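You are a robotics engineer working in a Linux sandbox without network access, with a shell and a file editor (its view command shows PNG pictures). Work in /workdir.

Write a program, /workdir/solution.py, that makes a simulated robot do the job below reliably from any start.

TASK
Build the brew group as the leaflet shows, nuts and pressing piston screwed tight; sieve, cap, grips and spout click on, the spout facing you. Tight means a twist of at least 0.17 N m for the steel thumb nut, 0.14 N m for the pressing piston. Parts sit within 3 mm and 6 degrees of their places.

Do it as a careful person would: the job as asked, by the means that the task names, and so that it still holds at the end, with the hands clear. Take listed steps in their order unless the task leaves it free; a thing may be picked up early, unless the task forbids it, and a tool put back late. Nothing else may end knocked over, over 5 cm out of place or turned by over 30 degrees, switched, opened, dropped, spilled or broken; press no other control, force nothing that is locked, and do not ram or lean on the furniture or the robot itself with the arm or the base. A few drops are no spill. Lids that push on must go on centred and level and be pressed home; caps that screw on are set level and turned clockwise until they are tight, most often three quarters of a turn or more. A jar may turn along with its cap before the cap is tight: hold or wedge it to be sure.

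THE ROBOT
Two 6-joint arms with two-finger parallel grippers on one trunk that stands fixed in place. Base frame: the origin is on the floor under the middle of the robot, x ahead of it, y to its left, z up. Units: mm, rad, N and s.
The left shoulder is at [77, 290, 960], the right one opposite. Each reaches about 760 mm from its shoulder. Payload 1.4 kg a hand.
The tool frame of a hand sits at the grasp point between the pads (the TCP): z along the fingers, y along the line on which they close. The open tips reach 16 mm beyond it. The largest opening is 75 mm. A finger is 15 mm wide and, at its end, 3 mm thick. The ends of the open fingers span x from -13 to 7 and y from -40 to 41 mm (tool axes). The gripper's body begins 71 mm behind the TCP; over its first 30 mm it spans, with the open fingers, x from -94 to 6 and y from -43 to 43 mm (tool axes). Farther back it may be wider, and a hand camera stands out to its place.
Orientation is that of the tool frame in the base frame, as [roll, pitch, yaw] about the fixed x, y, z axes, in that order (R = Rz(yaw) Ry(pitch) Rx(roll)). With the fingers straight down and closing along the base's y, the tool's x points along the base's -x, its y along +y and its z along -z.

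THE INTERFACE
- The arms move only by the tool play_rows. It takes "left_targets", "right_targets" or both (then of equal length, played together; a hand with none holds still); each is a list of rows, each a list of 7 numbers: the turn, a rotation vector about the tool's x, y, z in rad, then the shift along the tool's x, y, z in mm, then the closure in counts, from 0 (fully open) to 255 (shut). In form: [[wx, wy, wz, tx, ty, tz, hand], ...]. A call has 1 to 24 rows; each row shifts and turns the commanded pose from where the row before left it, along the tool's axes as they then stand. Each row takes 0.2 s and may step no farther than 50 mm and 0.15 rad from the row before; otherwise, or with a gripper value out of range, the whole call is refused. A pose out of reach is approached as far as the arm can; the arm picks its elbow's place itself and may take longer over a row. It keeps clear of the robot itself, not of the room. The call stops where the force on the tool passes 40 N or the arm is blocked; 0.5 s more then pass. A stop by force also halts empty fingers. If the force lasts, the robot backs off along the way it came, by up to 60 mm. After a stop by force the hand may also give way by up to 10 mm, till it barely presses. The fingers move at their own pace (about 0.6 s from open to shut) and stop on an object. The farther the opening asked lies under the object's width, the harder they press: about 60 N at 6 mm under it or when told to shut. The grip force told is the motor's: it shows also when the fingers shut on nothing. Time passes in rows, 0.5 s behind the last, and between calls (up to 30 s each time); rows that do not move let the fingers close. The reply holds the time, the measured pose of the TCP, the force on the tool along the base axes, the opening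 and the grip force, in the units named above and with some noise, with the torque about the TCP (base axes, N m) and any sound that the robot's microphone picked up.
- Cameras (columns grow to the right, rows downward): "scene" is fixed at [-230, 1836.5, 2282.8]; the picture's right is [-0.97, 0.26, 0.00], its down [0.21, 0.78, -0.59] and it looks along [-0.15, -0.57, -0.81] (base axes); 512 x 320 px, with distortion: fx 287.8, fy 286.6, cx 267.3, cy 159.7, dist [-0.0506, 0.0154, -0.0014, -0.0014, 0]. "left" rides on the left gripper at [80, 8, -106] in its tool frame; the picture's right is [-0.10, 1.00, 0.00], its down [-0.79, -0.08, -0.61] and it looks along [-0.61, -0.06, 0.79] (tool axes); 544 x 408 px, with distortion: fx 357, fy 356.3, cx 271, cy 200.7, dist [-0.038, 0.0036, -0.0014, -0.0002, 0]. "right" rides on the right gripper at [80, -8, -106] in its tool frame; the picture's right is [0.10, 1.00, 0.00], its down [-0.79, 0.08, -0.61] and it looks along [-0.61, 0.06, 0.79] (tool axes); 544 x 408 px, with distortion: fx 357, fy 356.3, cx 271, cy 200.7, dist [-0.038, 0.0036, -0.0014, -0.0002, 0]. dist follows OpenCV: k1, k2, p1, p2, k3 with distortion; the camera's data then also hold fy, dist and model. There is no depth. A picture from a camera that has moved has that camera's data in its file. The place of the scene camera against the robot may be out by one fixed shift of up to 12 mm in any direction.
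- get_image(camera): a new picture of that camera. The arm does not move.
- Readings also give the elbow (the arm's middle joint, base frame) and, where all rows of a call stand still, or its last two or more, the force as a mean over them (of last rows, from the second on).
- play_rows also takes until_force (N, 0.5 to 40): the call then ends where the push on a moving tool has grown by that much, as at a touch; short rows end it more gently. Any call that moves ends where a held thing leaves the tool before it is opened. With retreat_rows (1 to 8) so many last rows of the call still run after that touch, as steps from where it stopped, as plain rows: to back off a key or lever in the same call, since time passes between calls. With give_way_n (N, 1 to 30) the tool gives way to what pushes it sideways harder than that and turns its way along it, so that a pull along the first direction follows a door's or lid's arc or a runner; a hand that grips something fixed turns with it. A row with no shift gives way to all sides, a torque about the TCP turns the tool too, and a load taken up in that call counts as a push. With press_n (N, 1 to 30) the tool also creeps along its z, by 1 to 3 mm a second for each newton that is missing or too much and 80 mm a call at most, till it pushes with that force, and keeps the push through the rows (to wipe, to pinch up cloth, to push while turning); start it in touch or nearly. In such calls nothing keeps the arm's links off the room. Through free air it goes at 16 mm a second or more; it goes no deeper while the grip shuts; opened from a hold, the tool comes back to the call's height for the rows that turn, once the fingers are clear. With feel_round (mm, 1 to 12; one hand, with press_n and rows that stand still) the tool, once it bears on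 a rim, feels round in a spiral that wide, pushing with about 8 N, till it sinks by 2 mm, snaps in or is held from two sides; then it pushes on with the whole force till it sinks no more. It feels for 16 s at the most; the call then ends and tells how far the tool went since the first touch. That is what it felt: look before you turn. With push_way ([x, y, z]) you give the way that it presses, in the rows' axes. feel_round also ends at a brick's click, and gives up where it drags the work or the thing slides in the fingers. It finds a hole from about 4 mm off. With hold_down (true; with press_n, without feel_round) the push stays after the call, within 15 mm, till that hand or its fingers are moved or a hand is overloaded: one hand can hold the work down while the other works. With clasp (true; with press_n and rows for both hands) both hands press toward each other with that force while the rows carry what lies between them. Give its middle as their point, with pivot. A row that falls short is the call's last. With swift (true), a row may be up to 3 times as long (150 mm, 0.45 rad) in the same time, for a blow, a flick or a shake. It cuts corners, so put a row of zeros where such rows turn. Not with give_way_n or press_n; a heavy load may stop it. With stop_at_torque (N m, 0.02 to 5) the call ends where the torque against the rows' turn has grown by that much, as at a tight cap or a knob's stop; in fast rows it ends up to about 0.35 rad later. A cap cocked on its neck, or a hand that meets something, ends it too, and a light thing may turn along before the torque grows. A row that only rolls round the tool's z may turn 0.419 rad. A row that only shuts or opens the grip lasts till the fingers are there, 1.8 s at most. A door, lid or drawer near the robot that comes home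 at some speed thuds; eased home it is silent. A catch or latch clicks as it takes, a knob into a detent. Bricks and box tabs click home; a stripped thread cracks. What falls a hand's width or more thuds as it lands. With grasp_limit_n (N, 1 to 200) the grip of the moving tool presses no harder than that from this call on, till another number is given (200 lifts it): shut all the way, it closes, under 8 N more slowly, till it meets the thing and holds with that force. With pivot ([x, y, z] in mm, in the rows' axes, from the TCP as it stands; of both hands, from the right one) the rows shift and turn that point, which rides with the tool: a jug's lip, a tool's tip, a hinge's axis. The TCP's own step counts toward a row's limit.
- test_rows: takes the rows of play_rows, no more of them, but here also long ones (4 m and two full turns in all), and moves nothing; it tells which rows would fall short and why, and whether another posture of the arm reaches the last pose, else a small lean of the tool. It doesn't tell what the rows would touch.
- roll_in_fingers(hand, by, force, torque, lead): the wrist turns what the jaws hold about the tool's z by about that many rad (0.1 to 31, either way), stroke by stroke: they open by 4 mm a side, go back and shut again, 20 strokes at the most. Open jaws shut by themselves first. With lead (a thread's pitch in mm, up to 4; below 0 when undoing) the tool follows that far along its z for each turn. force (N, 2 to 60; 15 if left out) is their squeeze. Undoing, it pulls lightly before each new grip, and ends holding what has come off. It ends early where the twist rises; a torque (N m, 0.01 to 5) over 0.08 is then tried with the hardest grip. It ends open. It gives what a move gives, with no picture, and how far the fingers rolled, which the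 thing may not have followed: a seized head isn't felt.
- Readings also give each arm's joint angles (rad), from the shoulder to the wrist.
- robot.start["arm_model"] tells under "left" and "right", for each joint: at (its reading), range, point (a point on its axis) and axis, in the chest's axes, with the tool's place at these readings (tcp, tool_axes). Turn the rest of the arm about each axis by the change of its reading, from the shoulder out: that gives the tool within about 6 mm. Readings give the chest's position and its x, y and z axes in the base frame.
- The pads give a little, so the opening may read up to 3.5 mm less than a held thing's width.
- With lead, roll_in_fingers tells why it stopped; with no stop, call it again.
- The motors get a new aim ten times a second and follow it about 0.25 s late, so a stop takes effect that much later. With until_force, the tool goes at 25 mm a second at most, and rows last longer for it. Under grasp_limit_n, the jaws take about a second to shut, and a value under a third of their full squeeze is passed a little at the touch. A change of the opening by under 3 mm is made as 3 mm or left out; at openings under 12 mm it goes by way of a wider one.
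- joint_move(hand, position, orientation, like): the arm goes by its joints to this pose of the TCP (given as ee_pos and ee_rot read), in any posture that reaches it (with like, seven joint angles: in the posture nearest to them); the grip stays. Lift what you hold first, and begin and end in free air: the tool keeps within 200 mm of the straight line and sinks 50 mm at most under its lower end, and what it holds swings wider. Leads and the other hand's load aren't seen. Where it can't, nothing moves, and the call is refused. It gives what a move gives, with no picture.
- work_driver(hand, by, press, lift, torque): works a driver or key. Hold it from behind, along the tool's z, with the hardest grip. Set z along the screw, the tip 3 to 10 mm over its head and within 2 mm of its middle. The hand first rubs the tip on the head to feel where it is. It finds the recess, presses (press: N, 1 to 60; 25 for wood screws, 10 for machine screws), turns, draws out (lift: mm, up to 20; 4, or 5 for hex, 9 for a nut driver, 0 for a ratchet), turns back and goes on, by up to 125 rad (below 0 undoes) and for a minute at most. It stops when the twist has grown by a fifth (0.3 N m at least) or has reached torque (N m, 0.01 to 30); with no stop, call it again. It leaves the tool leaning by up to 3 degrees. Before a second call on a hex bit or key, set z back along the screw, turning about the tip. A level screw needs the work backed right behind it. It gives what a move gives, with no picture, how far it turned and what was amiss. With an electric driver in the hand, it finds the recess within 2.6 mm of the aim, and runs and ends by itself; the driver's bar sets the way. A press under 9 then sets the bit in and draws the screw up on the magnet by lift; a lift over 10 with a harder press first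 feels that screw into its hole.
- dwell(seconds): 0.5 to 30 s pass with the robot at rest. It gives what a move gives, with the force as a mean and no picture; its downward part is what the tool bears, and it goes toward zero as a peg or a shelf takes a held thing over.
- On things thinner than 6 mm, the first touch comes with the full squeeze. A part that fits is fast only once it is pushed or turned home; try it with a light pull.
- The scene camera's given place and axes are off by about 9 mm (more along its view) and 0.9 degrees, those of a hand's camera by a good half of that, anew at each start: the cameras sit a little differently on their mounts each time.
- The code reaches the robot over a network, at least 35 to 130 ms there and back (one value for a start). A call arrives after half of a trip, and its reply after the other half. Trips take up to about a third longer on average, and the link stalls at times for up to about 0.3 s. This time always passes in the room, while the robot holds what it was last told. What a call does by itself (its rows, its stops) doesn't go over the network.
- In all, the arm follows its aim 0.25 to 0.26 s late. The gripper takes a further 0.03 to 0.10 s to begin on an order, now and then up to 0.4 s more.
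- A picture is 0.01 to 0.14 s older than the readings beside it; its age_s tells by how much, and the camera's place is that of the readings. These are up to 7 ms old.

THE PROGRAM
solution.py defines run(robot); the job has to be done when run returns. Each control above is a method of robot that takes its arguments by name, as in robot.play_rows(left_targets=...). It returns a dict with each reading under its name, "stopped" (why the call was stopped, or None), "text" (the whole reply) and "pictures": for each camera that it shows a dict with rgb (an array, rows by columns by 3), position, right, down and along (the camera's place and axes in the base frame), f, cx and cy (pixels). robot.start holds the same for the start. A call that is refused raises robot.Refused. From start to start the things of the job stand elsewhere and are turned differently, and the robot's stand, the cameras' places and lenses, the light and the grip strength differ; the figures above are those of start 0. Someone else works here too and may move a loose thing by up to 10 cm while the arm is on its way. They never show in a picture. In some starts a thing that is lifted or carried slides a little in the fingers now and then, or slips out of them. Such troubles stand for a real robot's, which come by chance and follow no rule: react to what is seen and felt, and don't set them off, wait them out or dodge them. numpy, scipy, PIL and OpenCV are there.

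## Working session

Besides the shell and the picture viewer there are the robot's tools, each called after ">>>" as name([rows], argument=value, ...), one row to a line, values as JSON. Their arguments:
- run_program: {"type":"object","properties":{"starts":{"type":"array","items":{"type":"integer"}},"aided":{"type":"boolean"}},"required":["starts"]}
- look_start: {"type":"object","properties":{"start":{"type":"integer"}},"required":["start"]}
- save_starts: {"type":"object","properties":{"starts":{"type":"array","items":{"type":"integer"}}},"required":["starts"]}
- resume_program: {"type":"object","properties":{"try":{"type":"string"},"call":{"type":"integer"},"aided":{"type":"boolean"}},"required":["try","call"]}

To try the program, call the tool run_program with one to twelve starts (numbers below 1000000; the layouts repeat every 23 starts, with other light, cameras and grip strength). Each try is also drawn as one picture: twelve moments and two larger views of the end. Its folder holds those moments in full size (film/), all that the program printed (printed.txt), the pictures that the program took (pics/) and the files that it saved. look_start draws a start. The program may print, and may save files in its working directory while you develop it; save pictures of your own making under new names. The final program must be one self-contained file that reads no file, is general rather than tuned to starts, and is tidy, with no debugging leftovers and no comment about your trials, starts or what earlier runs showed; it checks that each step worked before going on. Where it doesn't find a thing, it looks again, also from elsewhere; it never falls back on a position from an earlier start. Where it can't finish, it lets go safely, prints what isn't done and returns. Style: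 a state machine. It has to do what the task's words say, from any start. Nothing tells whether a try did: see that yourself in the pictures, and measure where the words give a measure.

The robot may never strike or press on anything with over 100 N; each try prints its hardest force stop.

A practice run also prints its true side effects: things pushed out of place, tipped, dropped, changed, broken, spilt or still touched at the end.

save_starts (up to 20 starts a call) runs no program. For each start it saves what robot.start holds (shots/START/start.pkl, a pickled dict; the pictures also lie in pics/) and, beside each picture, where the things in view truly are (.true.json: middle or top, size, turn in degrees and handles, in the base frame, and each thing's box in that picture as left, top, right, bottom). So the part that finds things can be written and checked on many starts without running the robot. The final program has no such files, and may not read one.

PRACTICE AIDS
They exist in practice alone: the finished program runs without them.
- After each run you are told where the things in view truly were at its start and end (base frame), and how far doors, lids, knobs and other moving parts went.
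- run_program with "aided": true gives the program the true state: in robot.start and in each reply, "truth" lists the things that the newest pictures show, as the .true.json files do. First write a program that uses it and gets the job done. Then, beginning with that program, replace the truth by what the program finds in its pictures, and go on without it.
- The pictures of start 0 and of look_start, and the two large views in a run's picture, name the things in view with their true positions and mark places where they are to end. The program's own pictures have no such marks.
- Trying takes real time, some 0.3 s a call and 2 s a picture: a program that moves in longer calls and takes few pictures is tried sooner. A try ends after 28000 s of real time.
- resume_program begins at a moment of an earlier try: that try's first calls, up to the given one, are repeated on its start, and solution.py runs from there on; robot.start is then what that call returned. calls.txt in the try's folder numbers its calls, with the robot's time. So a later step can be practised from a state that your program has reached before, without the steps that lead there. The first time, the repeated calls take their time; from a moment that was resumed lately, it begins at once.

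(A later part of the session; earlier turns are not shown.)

```bash
cd /workdir && cat src/m_worker.py
```

```text
# ---------------------------------------------------------------- skills: moving, looking, taking and fitting

SURVEY = {  # x, y, z, heading, pitch, lean
    "left": ((270, 540, 970, -40, 5, -5), (310, 480, 940, -20, 10, -15), (410, 550, 940, -50, 15, 5),
             (470, 370, 940, 90, 10, 0), (500, 410, 1000, -40, 15, 10), (440, 330, 940, -40, 15, -10),
             (310, 310, 940, -40, 15, -15), (500, 120, 940, -30, 15, -15), (400, 20, 940, -70, 15, 0)),
    "right": ((300, -440, 940, 50, 5, 10), (370, -420, 940, 30, 10, 15), (490, -370, 940, 90, -30, 0),
              (520, -280, 970, 30, 15, 0), (420, -240, 940, -40, 10, 0), (310, -260, 940, 30, 15, 15),
              (420, -280, 940, 50, 15, 10), (450, -120, 940, 90, 5, 0), (360, 50, 940, 40, 15, 15))}
IN_FINGERS = sigmas((1.0, 0.2, 1.0), (1.0, 3.0, 1.0))
PLAY = sigmas(0.15, 0.2)
PAD = shift(z=10)


class Worker:
    def __init__(self, robot):
        self.body = Body(robot)
        self.arms = list(self.body.arms.values())
        self.bench, self.base, self.built = None, None, {}
        self.drag_force = {arm: 7.0 for arm in self.arms}

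    # -- moving

    def space(self, arm, but=None):
        other = self.body.other(arm)
        return Space(arm, self.bench, but, [other.balls(other.q)])

    def travel(self, arm, goal, width=None):
        """Takes an arm to a posture on a free way; the other arm makes room if it has to."""
        other = self.body.other(arm)
        if self.space(arm).clearance(goal) < min(Space(arm, self.bench).clearance(goal), 5):
            self.park(other)
        change = width is not None and abs(width - arm.width) > 3
        early = change and self.space(arm).clearance(arm.q, width) > 8
        arm.width = width if early else arm.width
        way = self.space(arm).path(goal, patient=self.parked(other))
        if way is None and not self.parked(other):
            if not np.allclose(goal, parking(arm)):
                self.park(other)
            way = self.space(arm).path(goal)
        if way is None:
            raise Trouble("no free way for the %s arm" % arm.hand)
        if not self.body.follow(arm, way, 30 if len(way) > 1 else 40, width if early else None) or abs(arm.q - goal).max() > 0.06:
            raise Trouble("the %s arm was held up" % arm.hand)
        if change and not early:
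            self.body.grip(arm, width)

    def parked(self, arm):
        return abs(arm.q - parking(arm)).max() < 0.1

    def park(self, arm):
        if not self.parked(arm):
            self.travel(arm, parking(arm))

    # -- looking

    def survey(self):
        """Pictures of the whole bench from well above it; each time from somewhat other places."""
        shots = []
        for arm in self.arms:
            for k, (*place, heading, pitch, lean) in enumerate(SURVEY[arm.hand]):
                elsewhere = standing(*RANDOM.normal(0, [20, 20, 0, 0.15]) * bool(self.bench))
                goal = arm.joints_for(hand_pose(place, heading * DEG, pitch * DEG, lean * DEG) @ elsewhere).clip(*JOINT_RANGE)
                if not self.bench:
                    self.body.follow(arm, [goal], width={0: 75, 1: 45, 2: 14}.get(k))
                elif self.space(arm).clearance(goal) > 12:
                    self.travel(arm, goal, 14)
                shots.append(self.body.look(arm))
            self.park(arm) if self.bench else self.body.follow(arm, [parking(arm)])
        return shots

    def take_stock(self):
        """Calibrates the cameras and arms on the boards and the base. Gives the survey's pictures."""
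        for arm in self.arms:
            self.body.rest(arm)
            self.body.follow(arm, [parking(arm)])
        shots = self.survey()

        def adjust(sightings):
            calibrate(self.arms, [sighting for sighting in sightings if sighting.count > 20])
            for shot in shots:
                shot.locate()

        for arm in self.arms:
            own = [shot for shot in shots if shot.arm is arm]
            fit_mount(arm, own[:2] + own[4::2])
            arm.tint = table_tint([shot.picture for shot in own])
        adjust([])
        boards = rough_boards(shots)
        for reach in (50, 25, 10):
            adjust([Sighting(shot, board, [], (reach, reach), ColourPicture(shot, ["wood"], ["table"]))
                    for shot in shots for board in boards])
        landmarks = boards
        for reaches in ((5, 4, 3, 2), (4, 3, 2, 1.5), (3, 2, 1.5, 1.5)):
            sightings = [Sighting(shot, thing, landmarks[2:], reaches) for shot in shots for thing in landmarks]
            adjust([sighting for sighting in sightings if sighting.support > 0.35])
            self.bench = Bench(boards, *colour_plan(shots, "table"))
            self.base = self.base or Thing("base", self.find_base(shots))
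            landmarks = boards + [self.base]
        self.bench.things = [self.base]
        return shots

    def find_base(self, shots, near=np.zeros(3), within=2000):
        score, T = Search(self.bench, shots, self.loose).find("base", near, within)
        if score < 0.3:
            raise Trouble("the base was not found")
        options = T, T @ turn(Z, np.pi)
        if self.base:
            return max(options, key=lambda option: option[:3, 0] @ self.base.T[:3, 0])
        return max(options, key=lambda option: label_contrast(option, shots))

    @property
    def loose(self):
        return [thing for thing in self.bench.things if thing is not self.base and thing not in self.built]

    def find_parts(self, shots, steps):
        """Finds the parts for some steps anew."""
        self.bench.things = [self.base, *self.built]
        search = Search(self.bench, shots, self.bench.things)
        for kind in sorted((step.kind for step in steps), key=list(PAINT).index):
            score, T = search.find(kind)
            if score > 0.28:
                self.bench.things.append(Thing(kind, T))
                search.add(self.bench.things[-1])
            trace_thing(kind, score, T)

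    def view_of(self, thing, distance, arms, shots=(), elevation=55, points=None):
        """A picture of a thing, or of some points at it, from another side than the given ones."""
        points, cameras = apply(thing.T, probes(thing.kind)) if points is None else points, [shot.camera for shot in shots]
        screens = [other.shown() for other in self.bench.things if other is not thing and np.linalg.norm(other.middle - thing.middle) < 220]
        options = []
        for arm in arms:
            other = self.body.other(arm)
            hand = [Shown(solid, [Link(other.tool @ T)]) for solid, T in other.shapes()] if len(arms) == 1 else []
            space = self.space(arm) if hand else Space(arm, self.bench)
            cost, goal = space.viewpoint(points, distance, cameras, elevation, screens + hand)
            options.append((cost + 0.25 * self.parked(arm) + np.linalg.norm(SHOULDERS[arm.hand] - thing.middle) / 2000, arm, goal))
        _, arm, goal = min(options, key=first)
        if goal is None:
            raise Trouble("no view of the " + thing.kind)
        self.travel(arm, goal, WIDEST)
        return self.body.look(arm)

    def inspect(self, thing):
        """Takes a close look at a loose part from two sides, or more if it is not where it was."""
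        shots, others = [], [other for other in self.bench.things if other is not thing]
        for extra in (0, 0, 120, 0, 120):
            shots = shots[-3:] + [self.view_of(thing, 160 + 1.2 * thing.solid.radius + extra, self.arms, shots[-2:])]
            if len(shots) > 1:
                score, T = Search(self.bench, shots, others).find(thing.kind, thing.middle, 60 if len(shots) == 2 else 160)
                trace_thing(thing.kind, score, T, shots)
                if score > 0.3:
                    moved = np.linalg.norm(apply(T, thing.solid.middle) - thing.middle)
                    thing.T = T
                    if score > FOUND and moved < 30:
                        return True
        return False

    def move_build(self, T):
        for thing in [*self.built, self.base]:
            thing.T = T @ inv(self.base.T) @ thing.T

    def measure(self, shots, holder=None, free=None, reaches=(7, 5, 4, 3, 2, 1.5)):
        """Fits the build, the hands and a held part to pictures that were all taken as things now stand.

        Gives the likeness of each thing, and for each arm the change from its own reckoning to the fit.
        """
        stand = Link(self.base.T, sigmas((0.7, 0.7, 0.02), (0.01, 0.01, 0.4)))
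        tools = {arm: Link(arm.tool, sigmas(0.6, 0.1)) for arm in self.arms}
        items = {self.base: Shown(self.base.solid, [stand])}
        for thing in self.built:
            spread = sigmas(2, 4) if thing is free else PLAY
            items[thing] = Shown(thing.solid, [stand, Link(inv(stand.T) @ thing.T, spread)])
        if holder:
            items[holder.held] = Shown(holder.held.solid, [tools[holder], Link(PAD, IN_FINGERS), Link(inv(PAD) @ holder.in_hand)])
        views = []
        for shot in shots:
            other = self.body.other(shot.arm)
            hand = [Shown(solid, [tools[other], Link(T)], 0) for solid, T in other.shapes()]
            views.append(shot.view([*items.values(), *hand], tools[shot.arm]))
        fit(views, reaches, 300)
        scores = {}
        for thing, item in items.items():
            thing.T = chained(item.links)
            shares, counts = np.transpose([view.support(item) for view in views])
            scores[thing] = shares @ counts / (counts.sum() + 3)
        if holder:
            holder.in_hand = chained(items[holder.held].links[1:])
        trace_views(views, items[holder.held if holder else free or self.base])
        return scores, {arm: tools[arm].T @ inv(arm.tool) for arm in self.arms}

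    # -- the base

    def look_at_base(self):
        shots = []
        for _ in range(3):
            shots.append(self.view_of(self.base, 270, self.arms, shots))
            score, T = refit_base(self.base.T, shots, self.loose)
            if score < FOUND and len(shots) > 1:
                score, T = refit_base(self.find_base(shots, self.base.middle, 200), shots, self.loose)
            trace_thing("base", score, T)
            if score > FOUND:
                return self.move_build(T)
        raise Trouble("the base was not found")

    def drag_base(self, goal):
        """Takes the base by a rod, bears half its weight and slides it some way toward its goal."""
        taken = (self.bench.ground(PLAN) > TABLE) | (self.bench.room == 0)
        for thing in self.loose:
            taken[cells_of(thing.cloud)] = True
        room, options = depth_in(~taken) - depth_in(taken), []
        for side in (1, -1):
            way = pulls(self.base.T, goal, side, room)
            for part in (way, way[:1]):
                if found := rod_grasp(self.arms, self.bench, self.base, side, part):
                    options.append((base_error(part[-1][1], goal, room) + found[0], side, part, *found[1:]))
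                    break
        if not options:
            raise Trouble("no hold on the base")
        _, side, way, arm, tool = min(options, key=first)
        self.park(self.body.other(arm))
        self.travel(arm, arm.joints_for(tool @ shift(z=-LIFT)), 36)
        self.body.line(arm, tool)
        self.body.grip(arm, 0)
        for pull, _ in way if 4 < arm.width < 10 else ():
            start, force = arm.tool, self.drag_force[arm] * unit(pull) + 10 * Z
            shares = np.r_[0, 0, 0, np.linspace(0, 1, 12), np.ones(5)]
            efforts = np.r_[0.25, 0.5, 0.75, np.ones(13), 0.75, 0.5, 0.25, 0]
            path = [arm.joints_for(pose(share * pull) @ start) for share in shares]
            self.body.play(arm, [q + arm.pushing(q, effort * force) - arm.resistance(q)[0] for q, effort in zip(path, efforts)])
            moved = (arm.tool - start)[:3, 3] * [1, 1, 0]
            self.move_build(dragged(self.base.T, side, moved))
            self.drag_force[arm] = np.clip(self.drag_force[arm] + 0.2 * (pull - moved) @ unit(pull), 2, 16)
            trace('  drag', arm.hand, pull, moved, self.base.T[:2, 3], yaw_of(self.base.T) / DEG, self.drag_force[arm])
        self.body.play(arm, [arm.at_ease])
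        self.body.line(arm, arm.tool @ shift(z=-LIFT), width=36)

    # -- taking and putting down

    def last_look(self, arm, thing):
        """A part's likeness from just over it, and how far off the arm reckons it. The things round it tell the height."""
        shot, tool = self.body.look(arm), Link(arm.tool, sigmas(1.0, 0.05))
        near = [(other.solid, other.T) for other in [thing, *self.bench.things, *self.bench.boards]
                if np.linalg.norm(other.middle - thing.middle) < 200]
        near = near[:1] + [pair for pair in near if pair[1] is not thing.T] + [(HOLDERS[board.kind], board.T) for board in self.bench.boards]
        items = [Shown(solid, [Link(pose(T[:3, 3]), sigmas((0.5, 0.5, 0.05), (0.02, 0.02, 0.3))), Link(pose(R=T[:3, :3]))]) for solid, T in near]
        view = shot.view(items, tool)
        fit([view], (10, 9, 7, 5, 4, 3, 2, 1.5), 160)
        trace_views([view], items[0])
        seen = arm.tool @ inv(tool.T) @ chained(items[0].links)
        return likeness(thing.kind, shot, view, items[0])[0], apply(seen, thing.solid.middle) - thing.middle

    def take(self, thing, move):
        """Picks a part up. Tells whether it was there."""
        arm, body = move.arm, self.body
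        self.park(body.other(arm))
        self.travel(arm, arm.joints_for(shift(z=LIFT) @ move.pick), move.opening)
        score, miss = self.last_look(arm, thing)
        trace('  take', thing.kind, arm.hand, score, miss)
        if score < 0.25 or np.linalg.norm(miss) > 8:
            return False
        tool = pose(miss) @ move.pick
        body.line(arm, shift(z=16) @ tool)
        if np.linalg.norm((arm.tool - tool)[:2, 3]) > (move.opening - move.grasp.width) / 5:
            body.correct(arm, shift(z=14) @ tool)
        body.line(arm, shift(z=0.5) @ tool, 5)
        for attempt in range(3):
            error = body.settle(arm, shift(z=1.3 * attempt) @ tool, PAD[:3, 3], within=1.4, tries=3)
            body.grip(arm, 0, SQUEEZE.get(thing.kind, 200))
            slip = offset(arm.tool, tool)
            trace('  shut', arm.width, move.grasp.width, error, slip * [1, 1, 1, 57, 57, 57])
            if arm.width < move.grasp.width + 1.5:
                break
            body.grip(arm, move.opening)
        if not -4.5 < arm.width - move.grasp.width < 1.5:
            self.let_go(arm, move.opening)
            return False
        arm.held, arm.in_hand = thing, nudge(np.eye(4), slip * [1, 0, 1, 0, 1, 0]) @ inv(move.grasp.T)
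        body.line(arm, shift(z=LIFT) @ arm.tool)
        thing.T = arm.tool @ arm.in_hand
        return True

    def let_go(self, arm, width, up=LIFT):
        self.body.play(arm, [arm.at_ease])
        if arm.held:
            arm.held.T, arm.held = arm.tool @ arm.in_hand, None
        self.body.line(arm, shift(z=up) @ arm.tool, 10, width)

    def put_down(self, move):
        arm, thing = move.arm, move.arm.held
        tool = move.goal @ move.grasp.T
        cloud = apply(tool @ arm.in_hand, thing.solid.extremes)
        tool = shift(z=(self.bench.ground(cloud) - cloud[:, 2]).max()) @ tool
        self.travel(arm, arm.joints_for(shift(z=LIFT) @ tool))
        self.body.line(arm, shift(z=-3.5) @ tool, 7)
        self.let_go(arm, min(move.grasp.width + 16, WIDEST))

    # -- fitting

    def seat_of(self, step):
        """Where a step's part belongs, given how the part that takes it stands."""
        for thing, earlier in self.built.items():
            if thing.kind == HOSTS.get(step.kind):
                return thing.T @ inv(earlier.seat) @ step.seat
        return self.base.T @ step.seat

    def present(self, arm, step, spin, earlier):
        """Holds the part over its seat and looks at both with both cameras. Gives the seat as the arm reckons it."""
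        thing, other = arm.held, self.body.other(arm)
        tool = self.seat_of(step) @ shift(z=step.depth + 7) @ spin @ inv(arm.in_hand)
        if np.linalg.norm((tool - arm.tool)[:3, 3]) > 15:
            self.travel(arm, arm.joints_for(pose(8 * Z + self.seat_of(step)[:3, 2] * [16, 16, 4]) @ tool))
        self.body.line(arm, tool, 6)
        thing.T = arm.tool @ arm.in_hand
        own = self.body.look(arm)
        foot = probes(thing.kind)[probes(thing.kind)[:, 2] < 15]
        points = np.r_[apply(thing.T, foot), apply(thing.T, foot - 7 * Z)]
        side = self.view_of(thing, 185 + thing.solid.radius / 2, [other], [own, *earlier], 25, points)
        earlier[:] = [side]
        before = arm.in_hand
        scores, changes = self.measure([own, side], arm)
        trace('  scores', np.array(list(scores.values())), 'hand', offset(before, arm.in_hand) * [1, 1, 1, 57, 57, 57],
              'shift', [apply(changes[a], thing.middle) - thing.middle for a in self.arms])
        return inv(changes[arm]) @ self.seat_of(step) @ spin

    def short_of(self, arm, seat):
        """How far the held part still is from its seat."""
        return offset(seat, arm.tool @ arm.in_hand)[2]

    def enter(self, arm, entry, depth):
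        """Pecks with the held part round the mouth of its seat until it goes in so deep. Tells whether it did."""
        axis, point = entry[:3, 2], arm.in_hand[:3, 3]
        error = self.body.settle(arm, entry @ inv(arm.in_hand), point, axis, 0.5, (1.8, 6.5), 5)
        for attempt in range(7):
            spot = apply(entry, RANDOM.normal(0, 0.35 * attempt ** 0.5, 3) * [1, 1, 0])
            self.body.peck(arm, spot, point, axis, 7, attempt > 0)
            trace('  peck', error, apply(inv(entry), spot)[:2], offset(entry, arm.tool @ arm.in_hand) * [1, 1, 1, 57, 57, 57])
            if self.short_of(arm, entry) < -depth:
                return True
        return False

    def insert(self, arm, step, seat):
        """Works the held part into its seat. Tells whether it went in."""
        body, axis, point = self.body, seat[:3, 2], arm.in_hand[:3, 3]
        body.sounds = ""
        if not self.enter(arm, seat @ shift(z=step.depth), 1.2 if step.torque or step.press else 2.7):
            return False
        if step.torque:
            return True
        if self.short_of(arm, seat) > 4:
            body.line(arm, seat @ shift(z=-3) @ inv(arm.in_hand), 6)
            trace('  slid', offset(seat, arm.tool @ arm.in_hand) * [1, 1, 1, 57, 57, 57])
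        for force, stir in ((step.press, 0), (1.4 * step.press, 2)) if step.press else ((4, 0), (7, 2.5)):
            if "click" in body.sounds if step.press else self.short_of(arm, seat) < 1.2:
                return True
            body.push(arm, point, axis, force, stir)
            trace('  push', force, stir, offset(seat, arm.tool @ arm.in_hand) * [1, 1, 1, 57, 57, 57])
        return self.short_of(arm, seat) < 4

    def withdraw(self, arm, step, seat):
        self.body.line(arm, seat @ shift(z=step.depth + 12) @ inv(arm.in_hand), 8)

    def stroke(self, arm, centre, angle, sink, width=None, **options):
        """Turns the hand clockwise about an upright axis."""
        start, shares = arm.tool, np.linspace(0, 1, int(abs(angle) / 0.3) + 2)[1:]
        path = [arm.joints_for(pose(centre - share * sink * Z) @ turn(Z, -share * angle) @ pose(-centre) @ start) for share in shares]
        self.body.play(arm, arm.lead(path + path[-1:]), width, swift=True, **options)
        trace('  stroke', angle, 'lag', (arm.aim - arm.at_ease) * 1000, 'off', offset(arm.pose_at(path[-1]), arm.tool)[:3], arm.width, np.array(self.body.reading[arm.hand + '_ft_torque']))

    def screw(self, arm, thing, builtin):
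        point, _, width, depth, _ = HOLDS[thing.kind][0]
        for k in range(14):
            self.misfit(thing)
            centre = apply(thing.T, point)
            heading = np.arctan2(*(centre - SHOULDERS[arm.hand])[1::-1])
            tool = hand_pose(centre + (TIP - depth) * Z, heading + (0.7 if builtin else 1.2))
            if k == 0:
                self.travel(arm, arm.joints_for(shift(z=14) @ tool), width + 12)
            self.body.line(arm, tool, 6, width + 12)
            self.body.correct(arm, tool)
            if builtin:
                reading = self.body.robot.roll_in_fingers(hand=arm.hand, by=6.2, force=15, torque=0.28, lead=2.0)
                self.body.take_in(arm, reading, [])
                arm.closure = closure_for(arm.width)
                trace('  rolled', offset(tool, arm.tool), arm.width)
                self.body.rest(arm)
                if 'twist' in reading['text'] and k > 0 and offset(self.seat_of(self.built[thing]), thing.T)[2] < 1.5: break
            else:
                self.stroke(arm, centre, 2.4, 2, 0, grasp_limit_n=18)
                tight = (arm.q - arm.aim)[5] > 0.03
                self.stroke(arm, centre, -2.4, -1, width + 10)
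                if tight and offset(self.seat_of(self.built[thing]), thing.T)[2] < 1.5: break
        self.body.line(arm, shift(z=16) @ arm.tool, 8, width + 12)

    def misfit(self, thing):
        """Looks at a part of the build with both cameras. Gives its likeness and how it is off its seat."""
        scores, _ = self.measure([self.body.look(arm) for arm in self.arms], free=thing)
        twist = offset(self.seat_of(self.built[thing]), thing.T)
        trace('  misfit', thing.kind, scores[thing], twist[:3], angle_between(thing.T[:3, 2], self.seat_of(self.built[thing])[:3, 2]) / DEG, true_in(self.base, thing))
        return scores[thing], twist
```

```bash
cd /workdir && cat src/n_job.py; cat tools/dev.py tools/ed.py tools/o.sh tools/v.py
```

```text
# ---------------------------------------------------------------- the job, as a state machine

SQUEEZE = {"piston ring": 10}


class Job:
    """Each state is a method that gives the name of the next one."""

    def __init__(self, robot):
        self.worker, self.steps, self.state = Worker(robot), list(STEPS), "survey"
        self.thing, self.move, self.misses, self.troubles = None, None, 0, 0

    def run(self):
        while self.state:
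            trace_state(self)
            try:
                self.state = getattr(self, self.state)()
            except (Trouble, self.worker.body.robot.Refused) as trouble:
                print("Trouble: %s." % trouble)
                self.troubles += 1
                self.state = "recover"

    def survey(self):
        self.worker.find_parts(self.worker.take_stock(), self.steps)
        return "choose"

    def stand(self, step):
        """Where the base is to stand for a step: near the robot, but at first with room for the pin in front of it."""
        middle = np.mean([board.T[1, 3] for board in self.worker.bench.boards])
        return standing(464 if step.kind in ("ejector piston", "locking pin") else 366, middle - np.clip(middle, -15, 15), TABLE, -np.pi / 2)

    def base_is_placed(self):
        stand = self.stand(self.steps[0])
        leeway = [30, 24, 12 * DEG] if stand[0, 3] > 400 else [16, 11, 3.5 * DEG]
        return (abs(offset(stand, self.worker.base.T)[[0, 1, 5]]) < leeway).all()

    def handling(self, thing, bold=False):
        step = next(step for step in self.steps[:1] + STEPS if step.kind == thing.kind)
        seat = self.stand(step) @ step.seat if self.state == "clear_way" else self.worker.seat_of(step)
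        return Handling(self.worker.arms, self.worker.bench, thing, step, seat, bold)

    def lane(self, points):
        """How far points are from the way of the base to its last stand."""
        corners = [T[:2, 3] for T in (self.worker.base.T, self.stand(self.steps[0]), self.stand(self.steps[-1]))]
        line = np.linspace(corners[:2], corners[1:], 8).reshape(-1, 2)
        return np.linalg.norm(points[..., None, :2] - line, axis=-1).min(-1)

    def clear_way(self):
        worker = self.worker
        for thing in worker.loose:
            cloud = thing.cloud
            if (self.lane(cloud) < np.where(worker.bench.ground(cloud) > TABLE, 0, 145)).any():
                worker.inspect(thing)
                allowed = self.lane(PLAN) > 190 + thing.solid.radius
                move = self.handling(thing).to_bench(allowed) or self.handling(thing, True).to_bench(allowed)
                if worker.take(thing, move):
                    worker.put_down(move)
                return "clear_way"
        return "place_base"

    def place_base(self):
        self.worker.look_at_base()
        if self.base_is_placed():
            return "choose"
        self.worker.drag_base(self.stand(self.steps[0]))
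        return "place_base"

    def choose(self):
        if not self.steps:
            return None
        if len(self.worker.built) < 3 and not self.base_is_placed():
            return "clear_way"
        parts = [thing for thing in self.worker.loose if thing.kind == self.steps[0].kind]
        if not parts:
            raise Trouble("no %s was found" % self.steps[0].kind)
        self.thing, self.misses = min(parts, key=lambda thing: np.linalg.norm(thing.middle - self.worker.base.middle)), 0
        return "fetch"

    def fetch(self):
        worker, thing = self.worker, self.thing
        racked = any(np.linalg.norm((T - thing.T)[:3, 3]) < 5 for T in worker.bench.racked(thing.kind))
        if (self.misses or not racked) and not worker.inspect(thing):
            raise Trouble("the %s is no longer where it was" % thing.kind)
        handling = self.handling(thing)
        direct = self.move = handling.to_seat()
        if direct is None or direct.cost > 3:
            detour = handling.to_bench() or self.handling(thing, True).to_bench()
            if direct is None or detour and detour.cost + 1 < direct.cost:
                self.move = detour
        trace_move(self.move, self.move is direct)
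        self.misses += 1
        if self.move is None or self.misses > 8:
            raise Trouble("the %s cannot be picked up" % thing.kind)
        if not worker.take(thing, self.move):
            return "fetch"
        if self.move is direct:
            return "fit"
        worker.put_down(self.move)
        return "fetch"

    def fit(self):
        worker, step, arm, side_views = self.worker, self.steps[0], self.move.arm, []
        for _ in range(2):
            seat = worker.present(arm, step, self.move.goal, side_views)
            if worker.insert(arm, step, seat):
                return "release"
            worker.withdraw(arm, step, seat)
        raise Trouble("the %s does not go in" % step.kind)

    def release(self):
        worker = self.worker
        worker.let_go(self.move.arm, self.move.grasp.width + 2 * LET_GO, 22)
        at = self.thing.T
        worker.built[self.thing] = self.steps[0]
        self.thing.T = worker.seat_of(self.steps[0]) @ self.move.goal
        if self.steps[0].torque:
            self.thing.T = at
            worker.screw(self.move.arm, self.thing, len(self.steps) % 2 == 0)
        score, twist = worker.misfit(self.thing)
        self.steps.pop(0)
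        return "choose"

    def recover(self):
        worker = self.worker
        for arm in worker.arms:
            worker.body.rest(arm)
            if arm.held:
                arm.held.T = arm.tool @ arm.in_hand
                if (move := self.handling(arm.held).to_bench()) is None:
                    return "fit"
                trace_skip(self, arm.held)
                worker.put_down(move)
        worker.look_at_base()
        worker.find_parts(worker.survey(), self.steps)
        return "choose"


"""dev helpers: loads src/*.py into one namespace"""
import os
os.environ.setdefault('OMP_NUM_THREADS','1'); os.environ.setdefault('OPENBLAS_NUM_THREADS','1')
import glob,pickle,json,time,sys
for _f in sorted(glob.glob('/workdir/src/*.py')): exec(compile(open(_f).read(),_f,'exec'))
np.set_printoptions(suppress=True,linewidth=170,precision=2)
def camT(d): return pose(d['position'],Rotation.from_matrix(np.c_[d['right'],d['down'],d['along']]).as_matrix())
def toolT(s,h): return pose(s[h+'_ee_pos'],Rotation.from_euler('xyz',s[h+'_ee_rot']).as_matrix())
def overlay(view,sc=2,crop=None,items=None,gamma=0.7,pad=25,size=None,text=None):
    im=(255*(view.picture.rgb[...,::-1]/255.)**gamma).astype(np.uint8); P=[]
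    for it in (items if items is not None else [i for i in view.shown if i.weight]):
        e=view.edges(it,3000)
        if len(e[0]): P.append((view.traced(it,e)[1],e[3]))
    x0,y0,x1,y1=0,0,544,408
    if crop is not None:
        c=view.picture.project(apply(inv(chained(view.camera))@chained(crop.links),crop.solid.extremes)).clip(0,[544,408])
        m=(c.min(0)+c.max(0))/2; r=int(max(np.ptp(c,axis=0))/2+pad); x0,y0=int(m[0]-r),int(m[1]-r); x1,y1=x0+2*r,y0+2*r
        im=cv2.copyMakeBorder(im,400,400,400,400,0)[y0+400:y1+400,x0+400:x1+400]
        if size: sc=size/(2*r)
    im=cv2.resize(im,(round((x1-x0)*sc),round((y1-y0)*sc)),interpolation=cv2.INTER_CUBIC)
    for px,rim in P:
        for p,r in zip(((px-[x0,y0]+0.5)*sc).astype(int),rim):
            if 0<=p[0]<im.shape[1] and 0<=p[1]<im.shape[0]: im[p[1]:p[1]+1+(sc>2.5),p[0]:p[0]+1+(sc>2.5)]=(0,255,0) if r else (255,0,255)
    im=im[::-1,::-1].copy()
    if text: cv2.putText(im,text,(3,13),0,0.45,(0,0,0),3); cv2.putText(im,text,(3,13),0,0.45,(0,255,255),1)
    return im
def sheet(ims,cols,name='/workdir/pics/a.png'):
    ims=list(ims)
    while len(ims)%cols: ims.append(ims[0]*0)
    cv2.imwrite(name,np.vstack([np.hstack(ims[i:i+cols]) for i in range(0,len(ims),cols)]))
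def load(run):
    _,pics,start=pickle.load(open(f'/workdir/runs/{run}/log.pkl','rb')); truth={}
    for r in [start]+pics:
        for t in r['truth']: truth.setdefault(t['name'],{})[tuple(t['centre'])]=t
    return pics,start,{k:list(v.values()) for k,v in truth.items()}
def truthT(t): return shift(*t['centre'][:2],t['foot_top_z'][0])@turn(Z,t['yaw']*DEG)
def coarse(view,link,reach=48,rolls=(-6,-4,-2,0,2,4,6),step=3):
    """turn the camera link so that the edges match"""
    best=None; T0=link.T.copy(); E=[(it,view.edges(it,150)) for it in view.shown if it.weight]
    for r in rolls:
        link.T=T0@turn(Z,r*DEG)
        tr=[view.traced(it,e) for it,e in E if len(e[0])]
        if not tr: link.T=T0; return 0
        px=np.concatenate([t[1] for t in tr]); n=np.concatenate([t[2] for t in tr])
        s,sc=view.best_shift(px,n,reach,step)
        if best is None or sc>best[0]:
            a,b=view.picture.rays([px.mean(0),px.mean(0)+s]); best=sc,link.T@pose(R=swing(b,a))
    link.T=best[1]; return best[0]
def fit_params(build,P,free,views,items,rounds=(3,2,2,1.5,1.5,1.5),psig=1.0):
    """joint fit of shape parameters and links; items: Shown objects that use build(P)"""
    for reach in rounds:
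        S=build(P)
        for it in items: it.solid=S
        Sp=[build({**P,k:P[k]+0.01}) for k in free]
        links={id(l):l for v in views for it in v.shown if it.weight for l in v.camera+it.links if l.information is not None}
        slots={k:slice(6*i,6*i+6) for i,k in enumerate(links)}; n=6*len(links); N=n+len(free)
        H=np.zeros((N,N)); g=np.zeros(N); H[n:,n:]=np.eye(len(free))/psig**2*5; tot=[]
        for k,l in links.items(): H[slots[k],slots[k]]+=l.information; g[slots[k]]+=l.information@offset(l.T,l.prior)
        for v in views:
            for it in v.shown:
                if not it.weight: continue
                e=v.edges(it,2000)
                if len(e[0])<5: continue
                pts,px,nm=v.traced(it,e); miss,clear=v.picture.nearest_edges(px,nm,reach)
                flat=nm*v.picture.f/pts[:,2:]; C=chained(v.camera)
                pulls=np.c_[flat,-(flat*pts[:,:2]).sum(1)/pts[:,2]]@C[:3,:3].T; J=np.zeros((len(miss),N))
                for sg,ch in ((1,it.links),(-1,v.camera)):
                    for l,c in chain_columns(ch,apply(C,pts),pulls): J[:,slots[id(l)]]+=sg*c
                w=it.weight*clear**2/(1+(miss/(0.4*reach))**2)
                if any(it is i for i in items):
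                    T=chained(it.links); eye=apply(inv(T),C[:3,3])
                    for k,s in enumerate(Sp):
                        allp=np.concatenate([s.creases[:,0]]+[pc.outline(rows,eye)[0] for pc,rows in s.flanks])
                        d,i=cKDTree(allp).query(e[0]); dp=(allp[i]-e[0])*(d<0.05)[:,None]/0.01
                        J[:,n+k]=((dp@T[:3,:3].T)*pulls).sum(1)
                    tot.append((np.sum(w*miss**2),w.sum()))
                u=np.flatnonzero(abs(J).sum(0)); Ju=J[:,u]; H[np.ix_(u,u)]+=(Ju.T*w)@Ju; g[u]+=(Ju.T*w)@miss
        d=np.linalg.solve(H,g)
        for k,l in links.items(): l.T=nudge(l.T,d[slots[k]])
        for k,name in enumerate(free): P[name]+=d[n+k]
    sd=np.sqrt(np.diag(np.linalg.inv(H)))[n:]; tot=np.sum(tot,0)
    print('rms %.2f'%np.sqrt(tot[0]/tot[1]),', '.join(f'{k}={P[k]:.2f}'+('?' if s>0.2 else '') for k,s in zip(free,sd)))
    S=build(P)
    for it in items: it.solid=S
    return P
KIND={'brew group base':'base','coffee sieve':'sieve','brew cylinder':'cylinder','long spring':'spring','steel thumb nut':'thumb nut','valve plunger':'plunger','valve cap':'cap','coffee spout':'spout','release grip':'grip','brew group parts board':'parts board','brew group fittings board':'fittings board'}
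def load_survey(run):
    L=pickle.load(open(f'/workdir/runs/{run}/S.pkl','rb')); st=pickle.load(open('/workdir/shots/0/start.pkl','rb'))
    arms={h:Arm(h,st) for h in HANDS}; shots=[]; truth={}
    for r in L:
        d=dict(r['pic']); d['rgb']=cv2.imdecode(d['rgb'],1); s=Shot(Picture(d),arms[r['hand']]); s.bent,s.width,s.tag=r['bent'],r['width'],r['tag']; shots.append(s)
        for t in r['truth'] or []: truth[KIND.get(t['name'],t['name']),tuple(np.round(np.array(t['centre'])/4))]=t
    return list(arms.values()),shots,[(k[0],t) for k,t in truth.items()]
def calibrated(st):
    arms,shots,truth=load_survey(f'014_start{st}' if st<10 else f'015_start{st}'); A,B=pickle.load(open(f'/workdir/fitm/S{st}.pkl','rb'))
    for a,(e,m,t) in zip(arms,A): a.calibrate(e); a.mount,a.tint=m,t
    for s in shots: s.locate()
    return arms,[s for s in shots if s.tag=='s'],truth,[Thing(k,T) for k,T in zip(('parts board','fittings board','base'),B)]
def truth_thing(k,t):
    return Thing(k,standing(*t['centre'],t['yaw']*DEG)@turn(X,np.pi/2*(k=='locking pin'))@pose(-SOLIDS[k].middle))
def why(space,tool,width):
    """which things are close to the hand"""
    a=space.arm; q=a.rough_joints(tool); c,r=a.balls(q); o={}
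    for (s,p),n in zip(a.shapes(width),('f+','f-','palm','cam')):
        o[n+':floor']=space.height(apply(tool@p,s.extremes)); o[n+':holder']=space.gap(s,tool@p,space.bench.holders)
        for t in space.bench.things: o[n+':'+t.kind[:6]+str(id(t))[-3:-1]]=space.gap(s,tool@p,t.cloud)
    o['trunk']=min((p.distance(c[7:])-r[7:]).min()-5 for p in TRUNK); o['wrist']=(space.tree.query(c[5:12])[0]-r[5:12]).min()-5; o['leeway']=leeway(q)*100
    return {k:round(v) for k,v in o.items() if v<6}
def ck(run,n):
    import zlib,io
    Thing.__setstate__ = lambda s, d: s.__dict__.update(d, solid=SOLIDS[d['kind']])
    class U(pickle.Unpickler):
        def find_class(s,m,n): return globals()[n] if n in globals() and isinstance(globals()[n],type) else super().find_class(m,n)
    return U(io.BytesIO(zlib.decompress(open('/workdir/runs/%s/ck%04d.pkl'%(run,n),'rb').read()))).load()
def motion(run):
    f=open(f'/workdir/runs/{run}/motion.pkl','rb'); L=[]
    while True:
        try: L.append(pickle.load(f))
        except EOFError: return L
def run_shots(run,arms):
    """all hand pictures of a from-scratch run as Shots (with .n = call number)"""
    calls=[int(l.split()[0]) for l in open(f'/workdir/runs/{run}/calls.txt') if 'get_image' in l]
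    files=[f for f in sorted(glob.glob(f'/workdir/runs/{run}/pics/*_[lr]*.png'),key=lambda f:int(f.split('/')[-1].split('_')[0])) if '/000_' not in f]
    st=pickle.load(open('/workdir/shots/0/start.pkl','rb')); A={h:Arm(h,st) for h in HANDS}; L=motion(run); k=0; shots=[]
    for n,f in zip(calls[-len(files):],files):
        while k<len(L) and L[k][0]<n:
            _,h,q0,a0,aims,q1=L[k][:6]; a=A[h]; a.q=q0; s=SIDE[h]
            a.note({h+'_joint angles':[-s*q1[0],q1[1],0,q1[2],q1[3],s*q1[4]+np.pi/2,s*q1[5]],h+'_ee_pos':forward(h,q1)[:3,3],h+'_gripper_width':L[k][10] if len(L[k])>10 else 14},list(aims)); k+=1
        h=f.split('_')[-1][:-4]; d=json.load(open(f[:-3]+'json')); d['rgb']=cv2.imread(f)[...,::-1]
        s=Shot(Picture(d),A[h]); s.arm=arms[HANDS.index(h)]; s.n=n; s.locate(); shots.append(s)
    return shots
def offline_worker(run):
    """a Worker whose survey() gives the recorded survey pictures of a run"""
    class R: start=pickle.load(open('/workdir/shots/0/start.pkl','rb'))
    w=Worker(R); shots=run_shots(run,w.arms)[:18]; w.survey=lambda: shots; w.body.rest=w.body.follow=lambda *a,**k: None
    return w,shots
def sub(f,a,b,n=1):
    import glob
    f=glob.glob('/workdir/src/'+f+'*')[0]; s=open(f).read(); assert a in s,(f,a); open(f,'w').write(s.replace(a,b,n))
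def cut(f,a,b,new):
    """replace from the start of a up to the start of b (None = end of file)"""
    import glob
    f=glob.glob('/workdir/src/'+f+'*')[0]; s=open(f).read(); i=s.index(a); j=s.index(b,i+1) if b else len(s); open(f,'w').write(s[:i]+new+s[j:])
#!/bin/bash
# usage: o.sh run [from-call] [n lines]
awk -v a=${2:-43} '($1+0>=a || $1 !~ /^[0-9]+$/)' /workdir/runs/$1/out.txt | grep -v "settle\|^  File\|^    [a-z~^(]\|^   *[~^]\|Traceback\|== choose\|== fit\|  drag\|== release\|== place_base" | sed 's/, / /g; s/   */ /g' | cut -c1-200 | head -${3:-200}
import sys,cv2,numpy as np
"""v.py run:call ... -> pics/a.png (overlays, two per row)"""
ims=[]
for a in sys.argv[1:]:
    if ':' in a: run,a=a.split(':')
    im=cv2.imread('/workdir/runs/%s/v%04d.jpg'%(run,int(a))); ims+=[im[:,k:k+420] for k in range(0,im.shape[1],420)]
c=4 if len(ims)>3 else len(ims)
while len(ims)%c: ims.append(ims[0]*0)
cv2.imwrite('/workdir/pics/a.png',cv2.resize(np.vstack([np.hstack(ims[i:i+c]) for i in range(0,len(ims),c)]),None,fx=0.85,fy=0.85,interpolation=cv2.INTER_AREA))
```

```bash
cd /workdir && ls pics runs exp fitm | head -150; cat runs/021_start12/calls.txt | tail -5; tools/o.sh 021_start12 200 120
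```

```text
exp:
__pycache__
kin.py
lib0.py

fitm:
C0.pkl
C1.pkl
C3.pkl
C4.pkl
C5.pkl
C6.pkl
C7.pkl
C8.pkl
C9.pkl
D0.pkl
D1.pkl
D2.pkl
D3.pkl
D4.pkl
D5.pkl
D6.pkl
D7.pkl
D8.pkl
D9.pkl
S0.pkl
S1.pkl
S2.pkl
S3.pkl
S4.pkl
S5.pkl
S6.pkl
S7.pkl
S8.pkl
S9.pkl
base0.py
base1.py
base2.py
board1.py
cal1.pkl
cal1.py
cal12.pkl
cal14.pkl
cal16.pkl
cal2.py
cal3.py
cal4.py
cal5.py
cal6.py
cal7.pkl
cal7.py
cal9.pkl
col0.py
col1.py
col2.py
col3.py
common.py
den.py
den2.py
det1.py
finger.py
fr.py
mos.py
mos2.py
mot.py
mot2.py
mot3.py
mot4.py
mounts.pkl
parts.py
plan1.py
plate.py
s1.py
s2.py
s3.py
surv.py
tr.py
tr2.py
trunk.py
trunk2.py

pics:
a.png
a1.png
a2.png
b.png
c.png
d.png

runs:
002_start1
003_start0
004_start1
005_start1
005_start2
005_start3
005_start4
006_start1
006_start12
006_start3
006_start5
006_start8
007_start1
007_start12
007_start14
007_start16
007_start7
007_start9
008_start12
009_start1
010_start1
011_start1
012_start1
012_start7
013_start1
014_start0
014_start1
014_start2
014_start3
014_start4
014_start5
014_start6
014_start7
014_start8
014_start9
015_start1
015_start4
016_start1
017_start1
017_start10
017_start16
017_start17
018_start1
018_start10
018_start16
018_start17
019_start17
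020_start1
020_start12
020_start16
021_start1
021_start12
021_start16
308 653.3 s get_image
309 654.5 s play_rows
310 656.0 s play_rows
311 657.6 s play_rows
312 659.5 s play_rows
 200 scores [0.7 0.64 0.7 0.53] hand [-0.1 -0.3 1.8 -1.3 -0.0 0.0] shift [[-0.63 0.4 -0.71] [0.92 -0.24 0.13]]
 206 peck 1.7 [0.0 0.0] [1.0 -1.8 -0.1 -0.3 -1.0 -0.1]
 207 peck 1.7 [0.28 0.13] [1.8 -0.8 -0.1 -0.1 -1.1 -0.0]
 208 peck 1.7 [0.36 0.68] [2.1 0.7 -0.2 0.2 -1.1 -0.1]
 209 peck 1.7 [-0.37 0.57] [1.4 0.1 -0.1 0.1 -0.9 -0.0]
 210 peck 1.7 [0.16 0.81] [1.1 1.0 -0.1 0.3 -0.9 -0.2]
 211 peck 1.7 [-1.2 -0.7] [-0.9 0.3 -7.6 0.9 -0.3 -0.1]
 212 slid [-0.5 -0.4 2.3 0.1 0.0 0.2]
 213 push 4 0 [-1.0 -0.3 3.1 0.1 -0.1 0.0]
 214 push 7 2.5 [-0.8 0.0 2.2 0.2 0.1 0.1]
 218 misfit spring 0.58 [-0.7 -0.5 -1.5] 0.53 mine [-40.6 -0.8 87.0] true [-40.1 -0.9 91.0] tilt 0 z [802.0 860.0]
 218 == fetch side frame cpu 59 wall 796 pics 49 t 489
 218 plan seat 1.1 left pick30 put30 w6+20 [0. 0. 0.]
 222 take side frame left 0.7 [0.0 1.6 -0.3]
 227 shut 5.0 5.8 0.4 [-0.7 -0.01 -0.38 -0.0 -0.1 -0.21]
 233 scores [0.72 0.76 0.71 0.52 0.81] hand [0.4 -0.2 2.4 0.0 -0.3 0.1] shift [[0.3 -0.5 -0.4] [-1.8 0.2 -0.8]]
 239 peck 1.5 [0.0 0.0] [-0.85 1.0 0.68 0.41 0.68 -0.08]
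 240 peck 1.5 [-0.22 -0.35] [-2.2 0.8 0.7 0.3 0.8 -0.0]
 241 peck 1.5 [0.39 -0.24] [-1.4 0.9 0.5 0.3 0.7 -0.0]
 242 peck 1.5 [-0.35 0.32] [-0.7 1.3 0.5 0.3 0.6 -0.0]
 243 peck 1.5 [1.1 -0.8] [0.54 -0.38 0.18 0.01 0.36 -0.15]
 244 peck 1.5 [0.35 -0.28] [-1.2 0.1 0.8 0.3 0.7 -0.1]
 245 peck 1.5 [-1.2 1.8] [-3.2 1.5 0.9 0.5 1.1 0.0]
 250 scores [0.67 0.72 0.74 0.53 0.74] hand [0.05 0.91 0.42 0.58 -0.08 0.09] shift [[0.61 0.09 -0.75] [-0.82 -0.25 -0.74]]
 254 peck 0.55 [-0.0 0.0] [0.21 0.03 -0.45 0.33 0.38 -0.24]
 255 peck 0.55 [-0.13 0.06] [-1.7 -0.2 0.9 0.4 0.6 -0.2]
 256 peck 0.55 [0.54 -0.16] [-1.3 0.4 0.9 0.4 0.6 -0.2]
 257 peck 0.55 [-0.46 0.11] [-2.0 0.6 1.0 0.4 0.6 -0.1]
 258 peck 0.55 [0.54 0.71] [-1.1 1.5 -0.2 0.4 0.5 -0.1]
 259 peck 0.55 [-1.2 1.1] [-1.0 1.4 -0.2 0.4 0.5 -0.1]
 260 peck 0.55 [-0.3 1.8] [-0.2 1.1 -0.2 0.4 0.4 -0.1]
Trouble: the side frame does not go in.
 261 == recover side frame cpu 61 wall 957 pics 54 t 576
 266 scores [0.7 0.78 0.76 0.53 0.79] hand [-0.04 -0.67 0.54 -0.43 0.08 -0.1] shift [[0.6 -0.4 -0.9] [-1.4 0.3 -1.2]]
 272 peck 0.98 [0.0 0.0] [-1.1 0.7 -4.2 -0.5 0.4 -0.2]
 273 slid [0.5 -0.2 1.1 -0.0 -0.0 -0.1]
 277 misfit side frame 0.78 [0.01 0.22 -0.36] 0.44 mine [56.2 -0.2 68.0] true [56.1 0.1 69.0] tilt 0 z [756.0 862.0]
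 277 == fetch side frame cpu 62 wall 994 pics 58 t 593
 277 plan seat 1.0 left pick30 put30 w6+20 [0. 0. 0.]
 281 take side frame left 0.72 [0.7 1.9 -0.9]
 286 shut 5.1 5.8 0.85 [-1.5 -0.4 -0.1 0.2 -0.2 -0.0]
 292 scores [0.66 0.68 0.51 0.58 0.74 0.69] hand [-0.3 2.6 1.4 2.4 0.1 -0.1] shift [[-0.4 0.1 -0.7] [1.0 -0.2 -1.1]]
 297 peck 0.37 [0.0 0.0] [0.4 -0.1 -1.5 0.1 -0.6 -0.1]
 298 peck 0.37 [0.33 0.19] [0.2 0.4 -1.9 0.2 -0.6 -0.2]
 299 peck 0.37 [0.53 -0.74] [-0.08 -0.93 -0.81 -0.1 -0.53 -0.11]
 300 peck 0.37 [-0.04 -0.33] [-0.08 -0.94 -0.75 -0.19 -0.61 -0.15]
 301 peck 0.37 [0.74 0.54] [-0.0 -0.4 -1.0 -0.1 -0.6 -0.2]
 302 peck 0.37 [0.8 1.0] [1.6 1.1 1.2 0.2 -0.9 -0.2]
 303 peck 0.37 [0.09 0.48] [2.0 0.5 1.4 0.0 -1.0 -0.2]
 308 scores [0.61 0.7 0.51 0.54 0.76 0.82] hand [0.0 -1.0 0.1 -2.3 -0.0 -0.1] shift [[0.4 0.3 -1.2] [-1.4 -0.5 -2.0]]
 311 peck 0.59 [0.0 0.0] [-0.1 -0.4 -3.4 0.2 -0.4 0.0]
 312 slid [-1.0 -1.1 0.2 -0.2 0.2 0.1]
```

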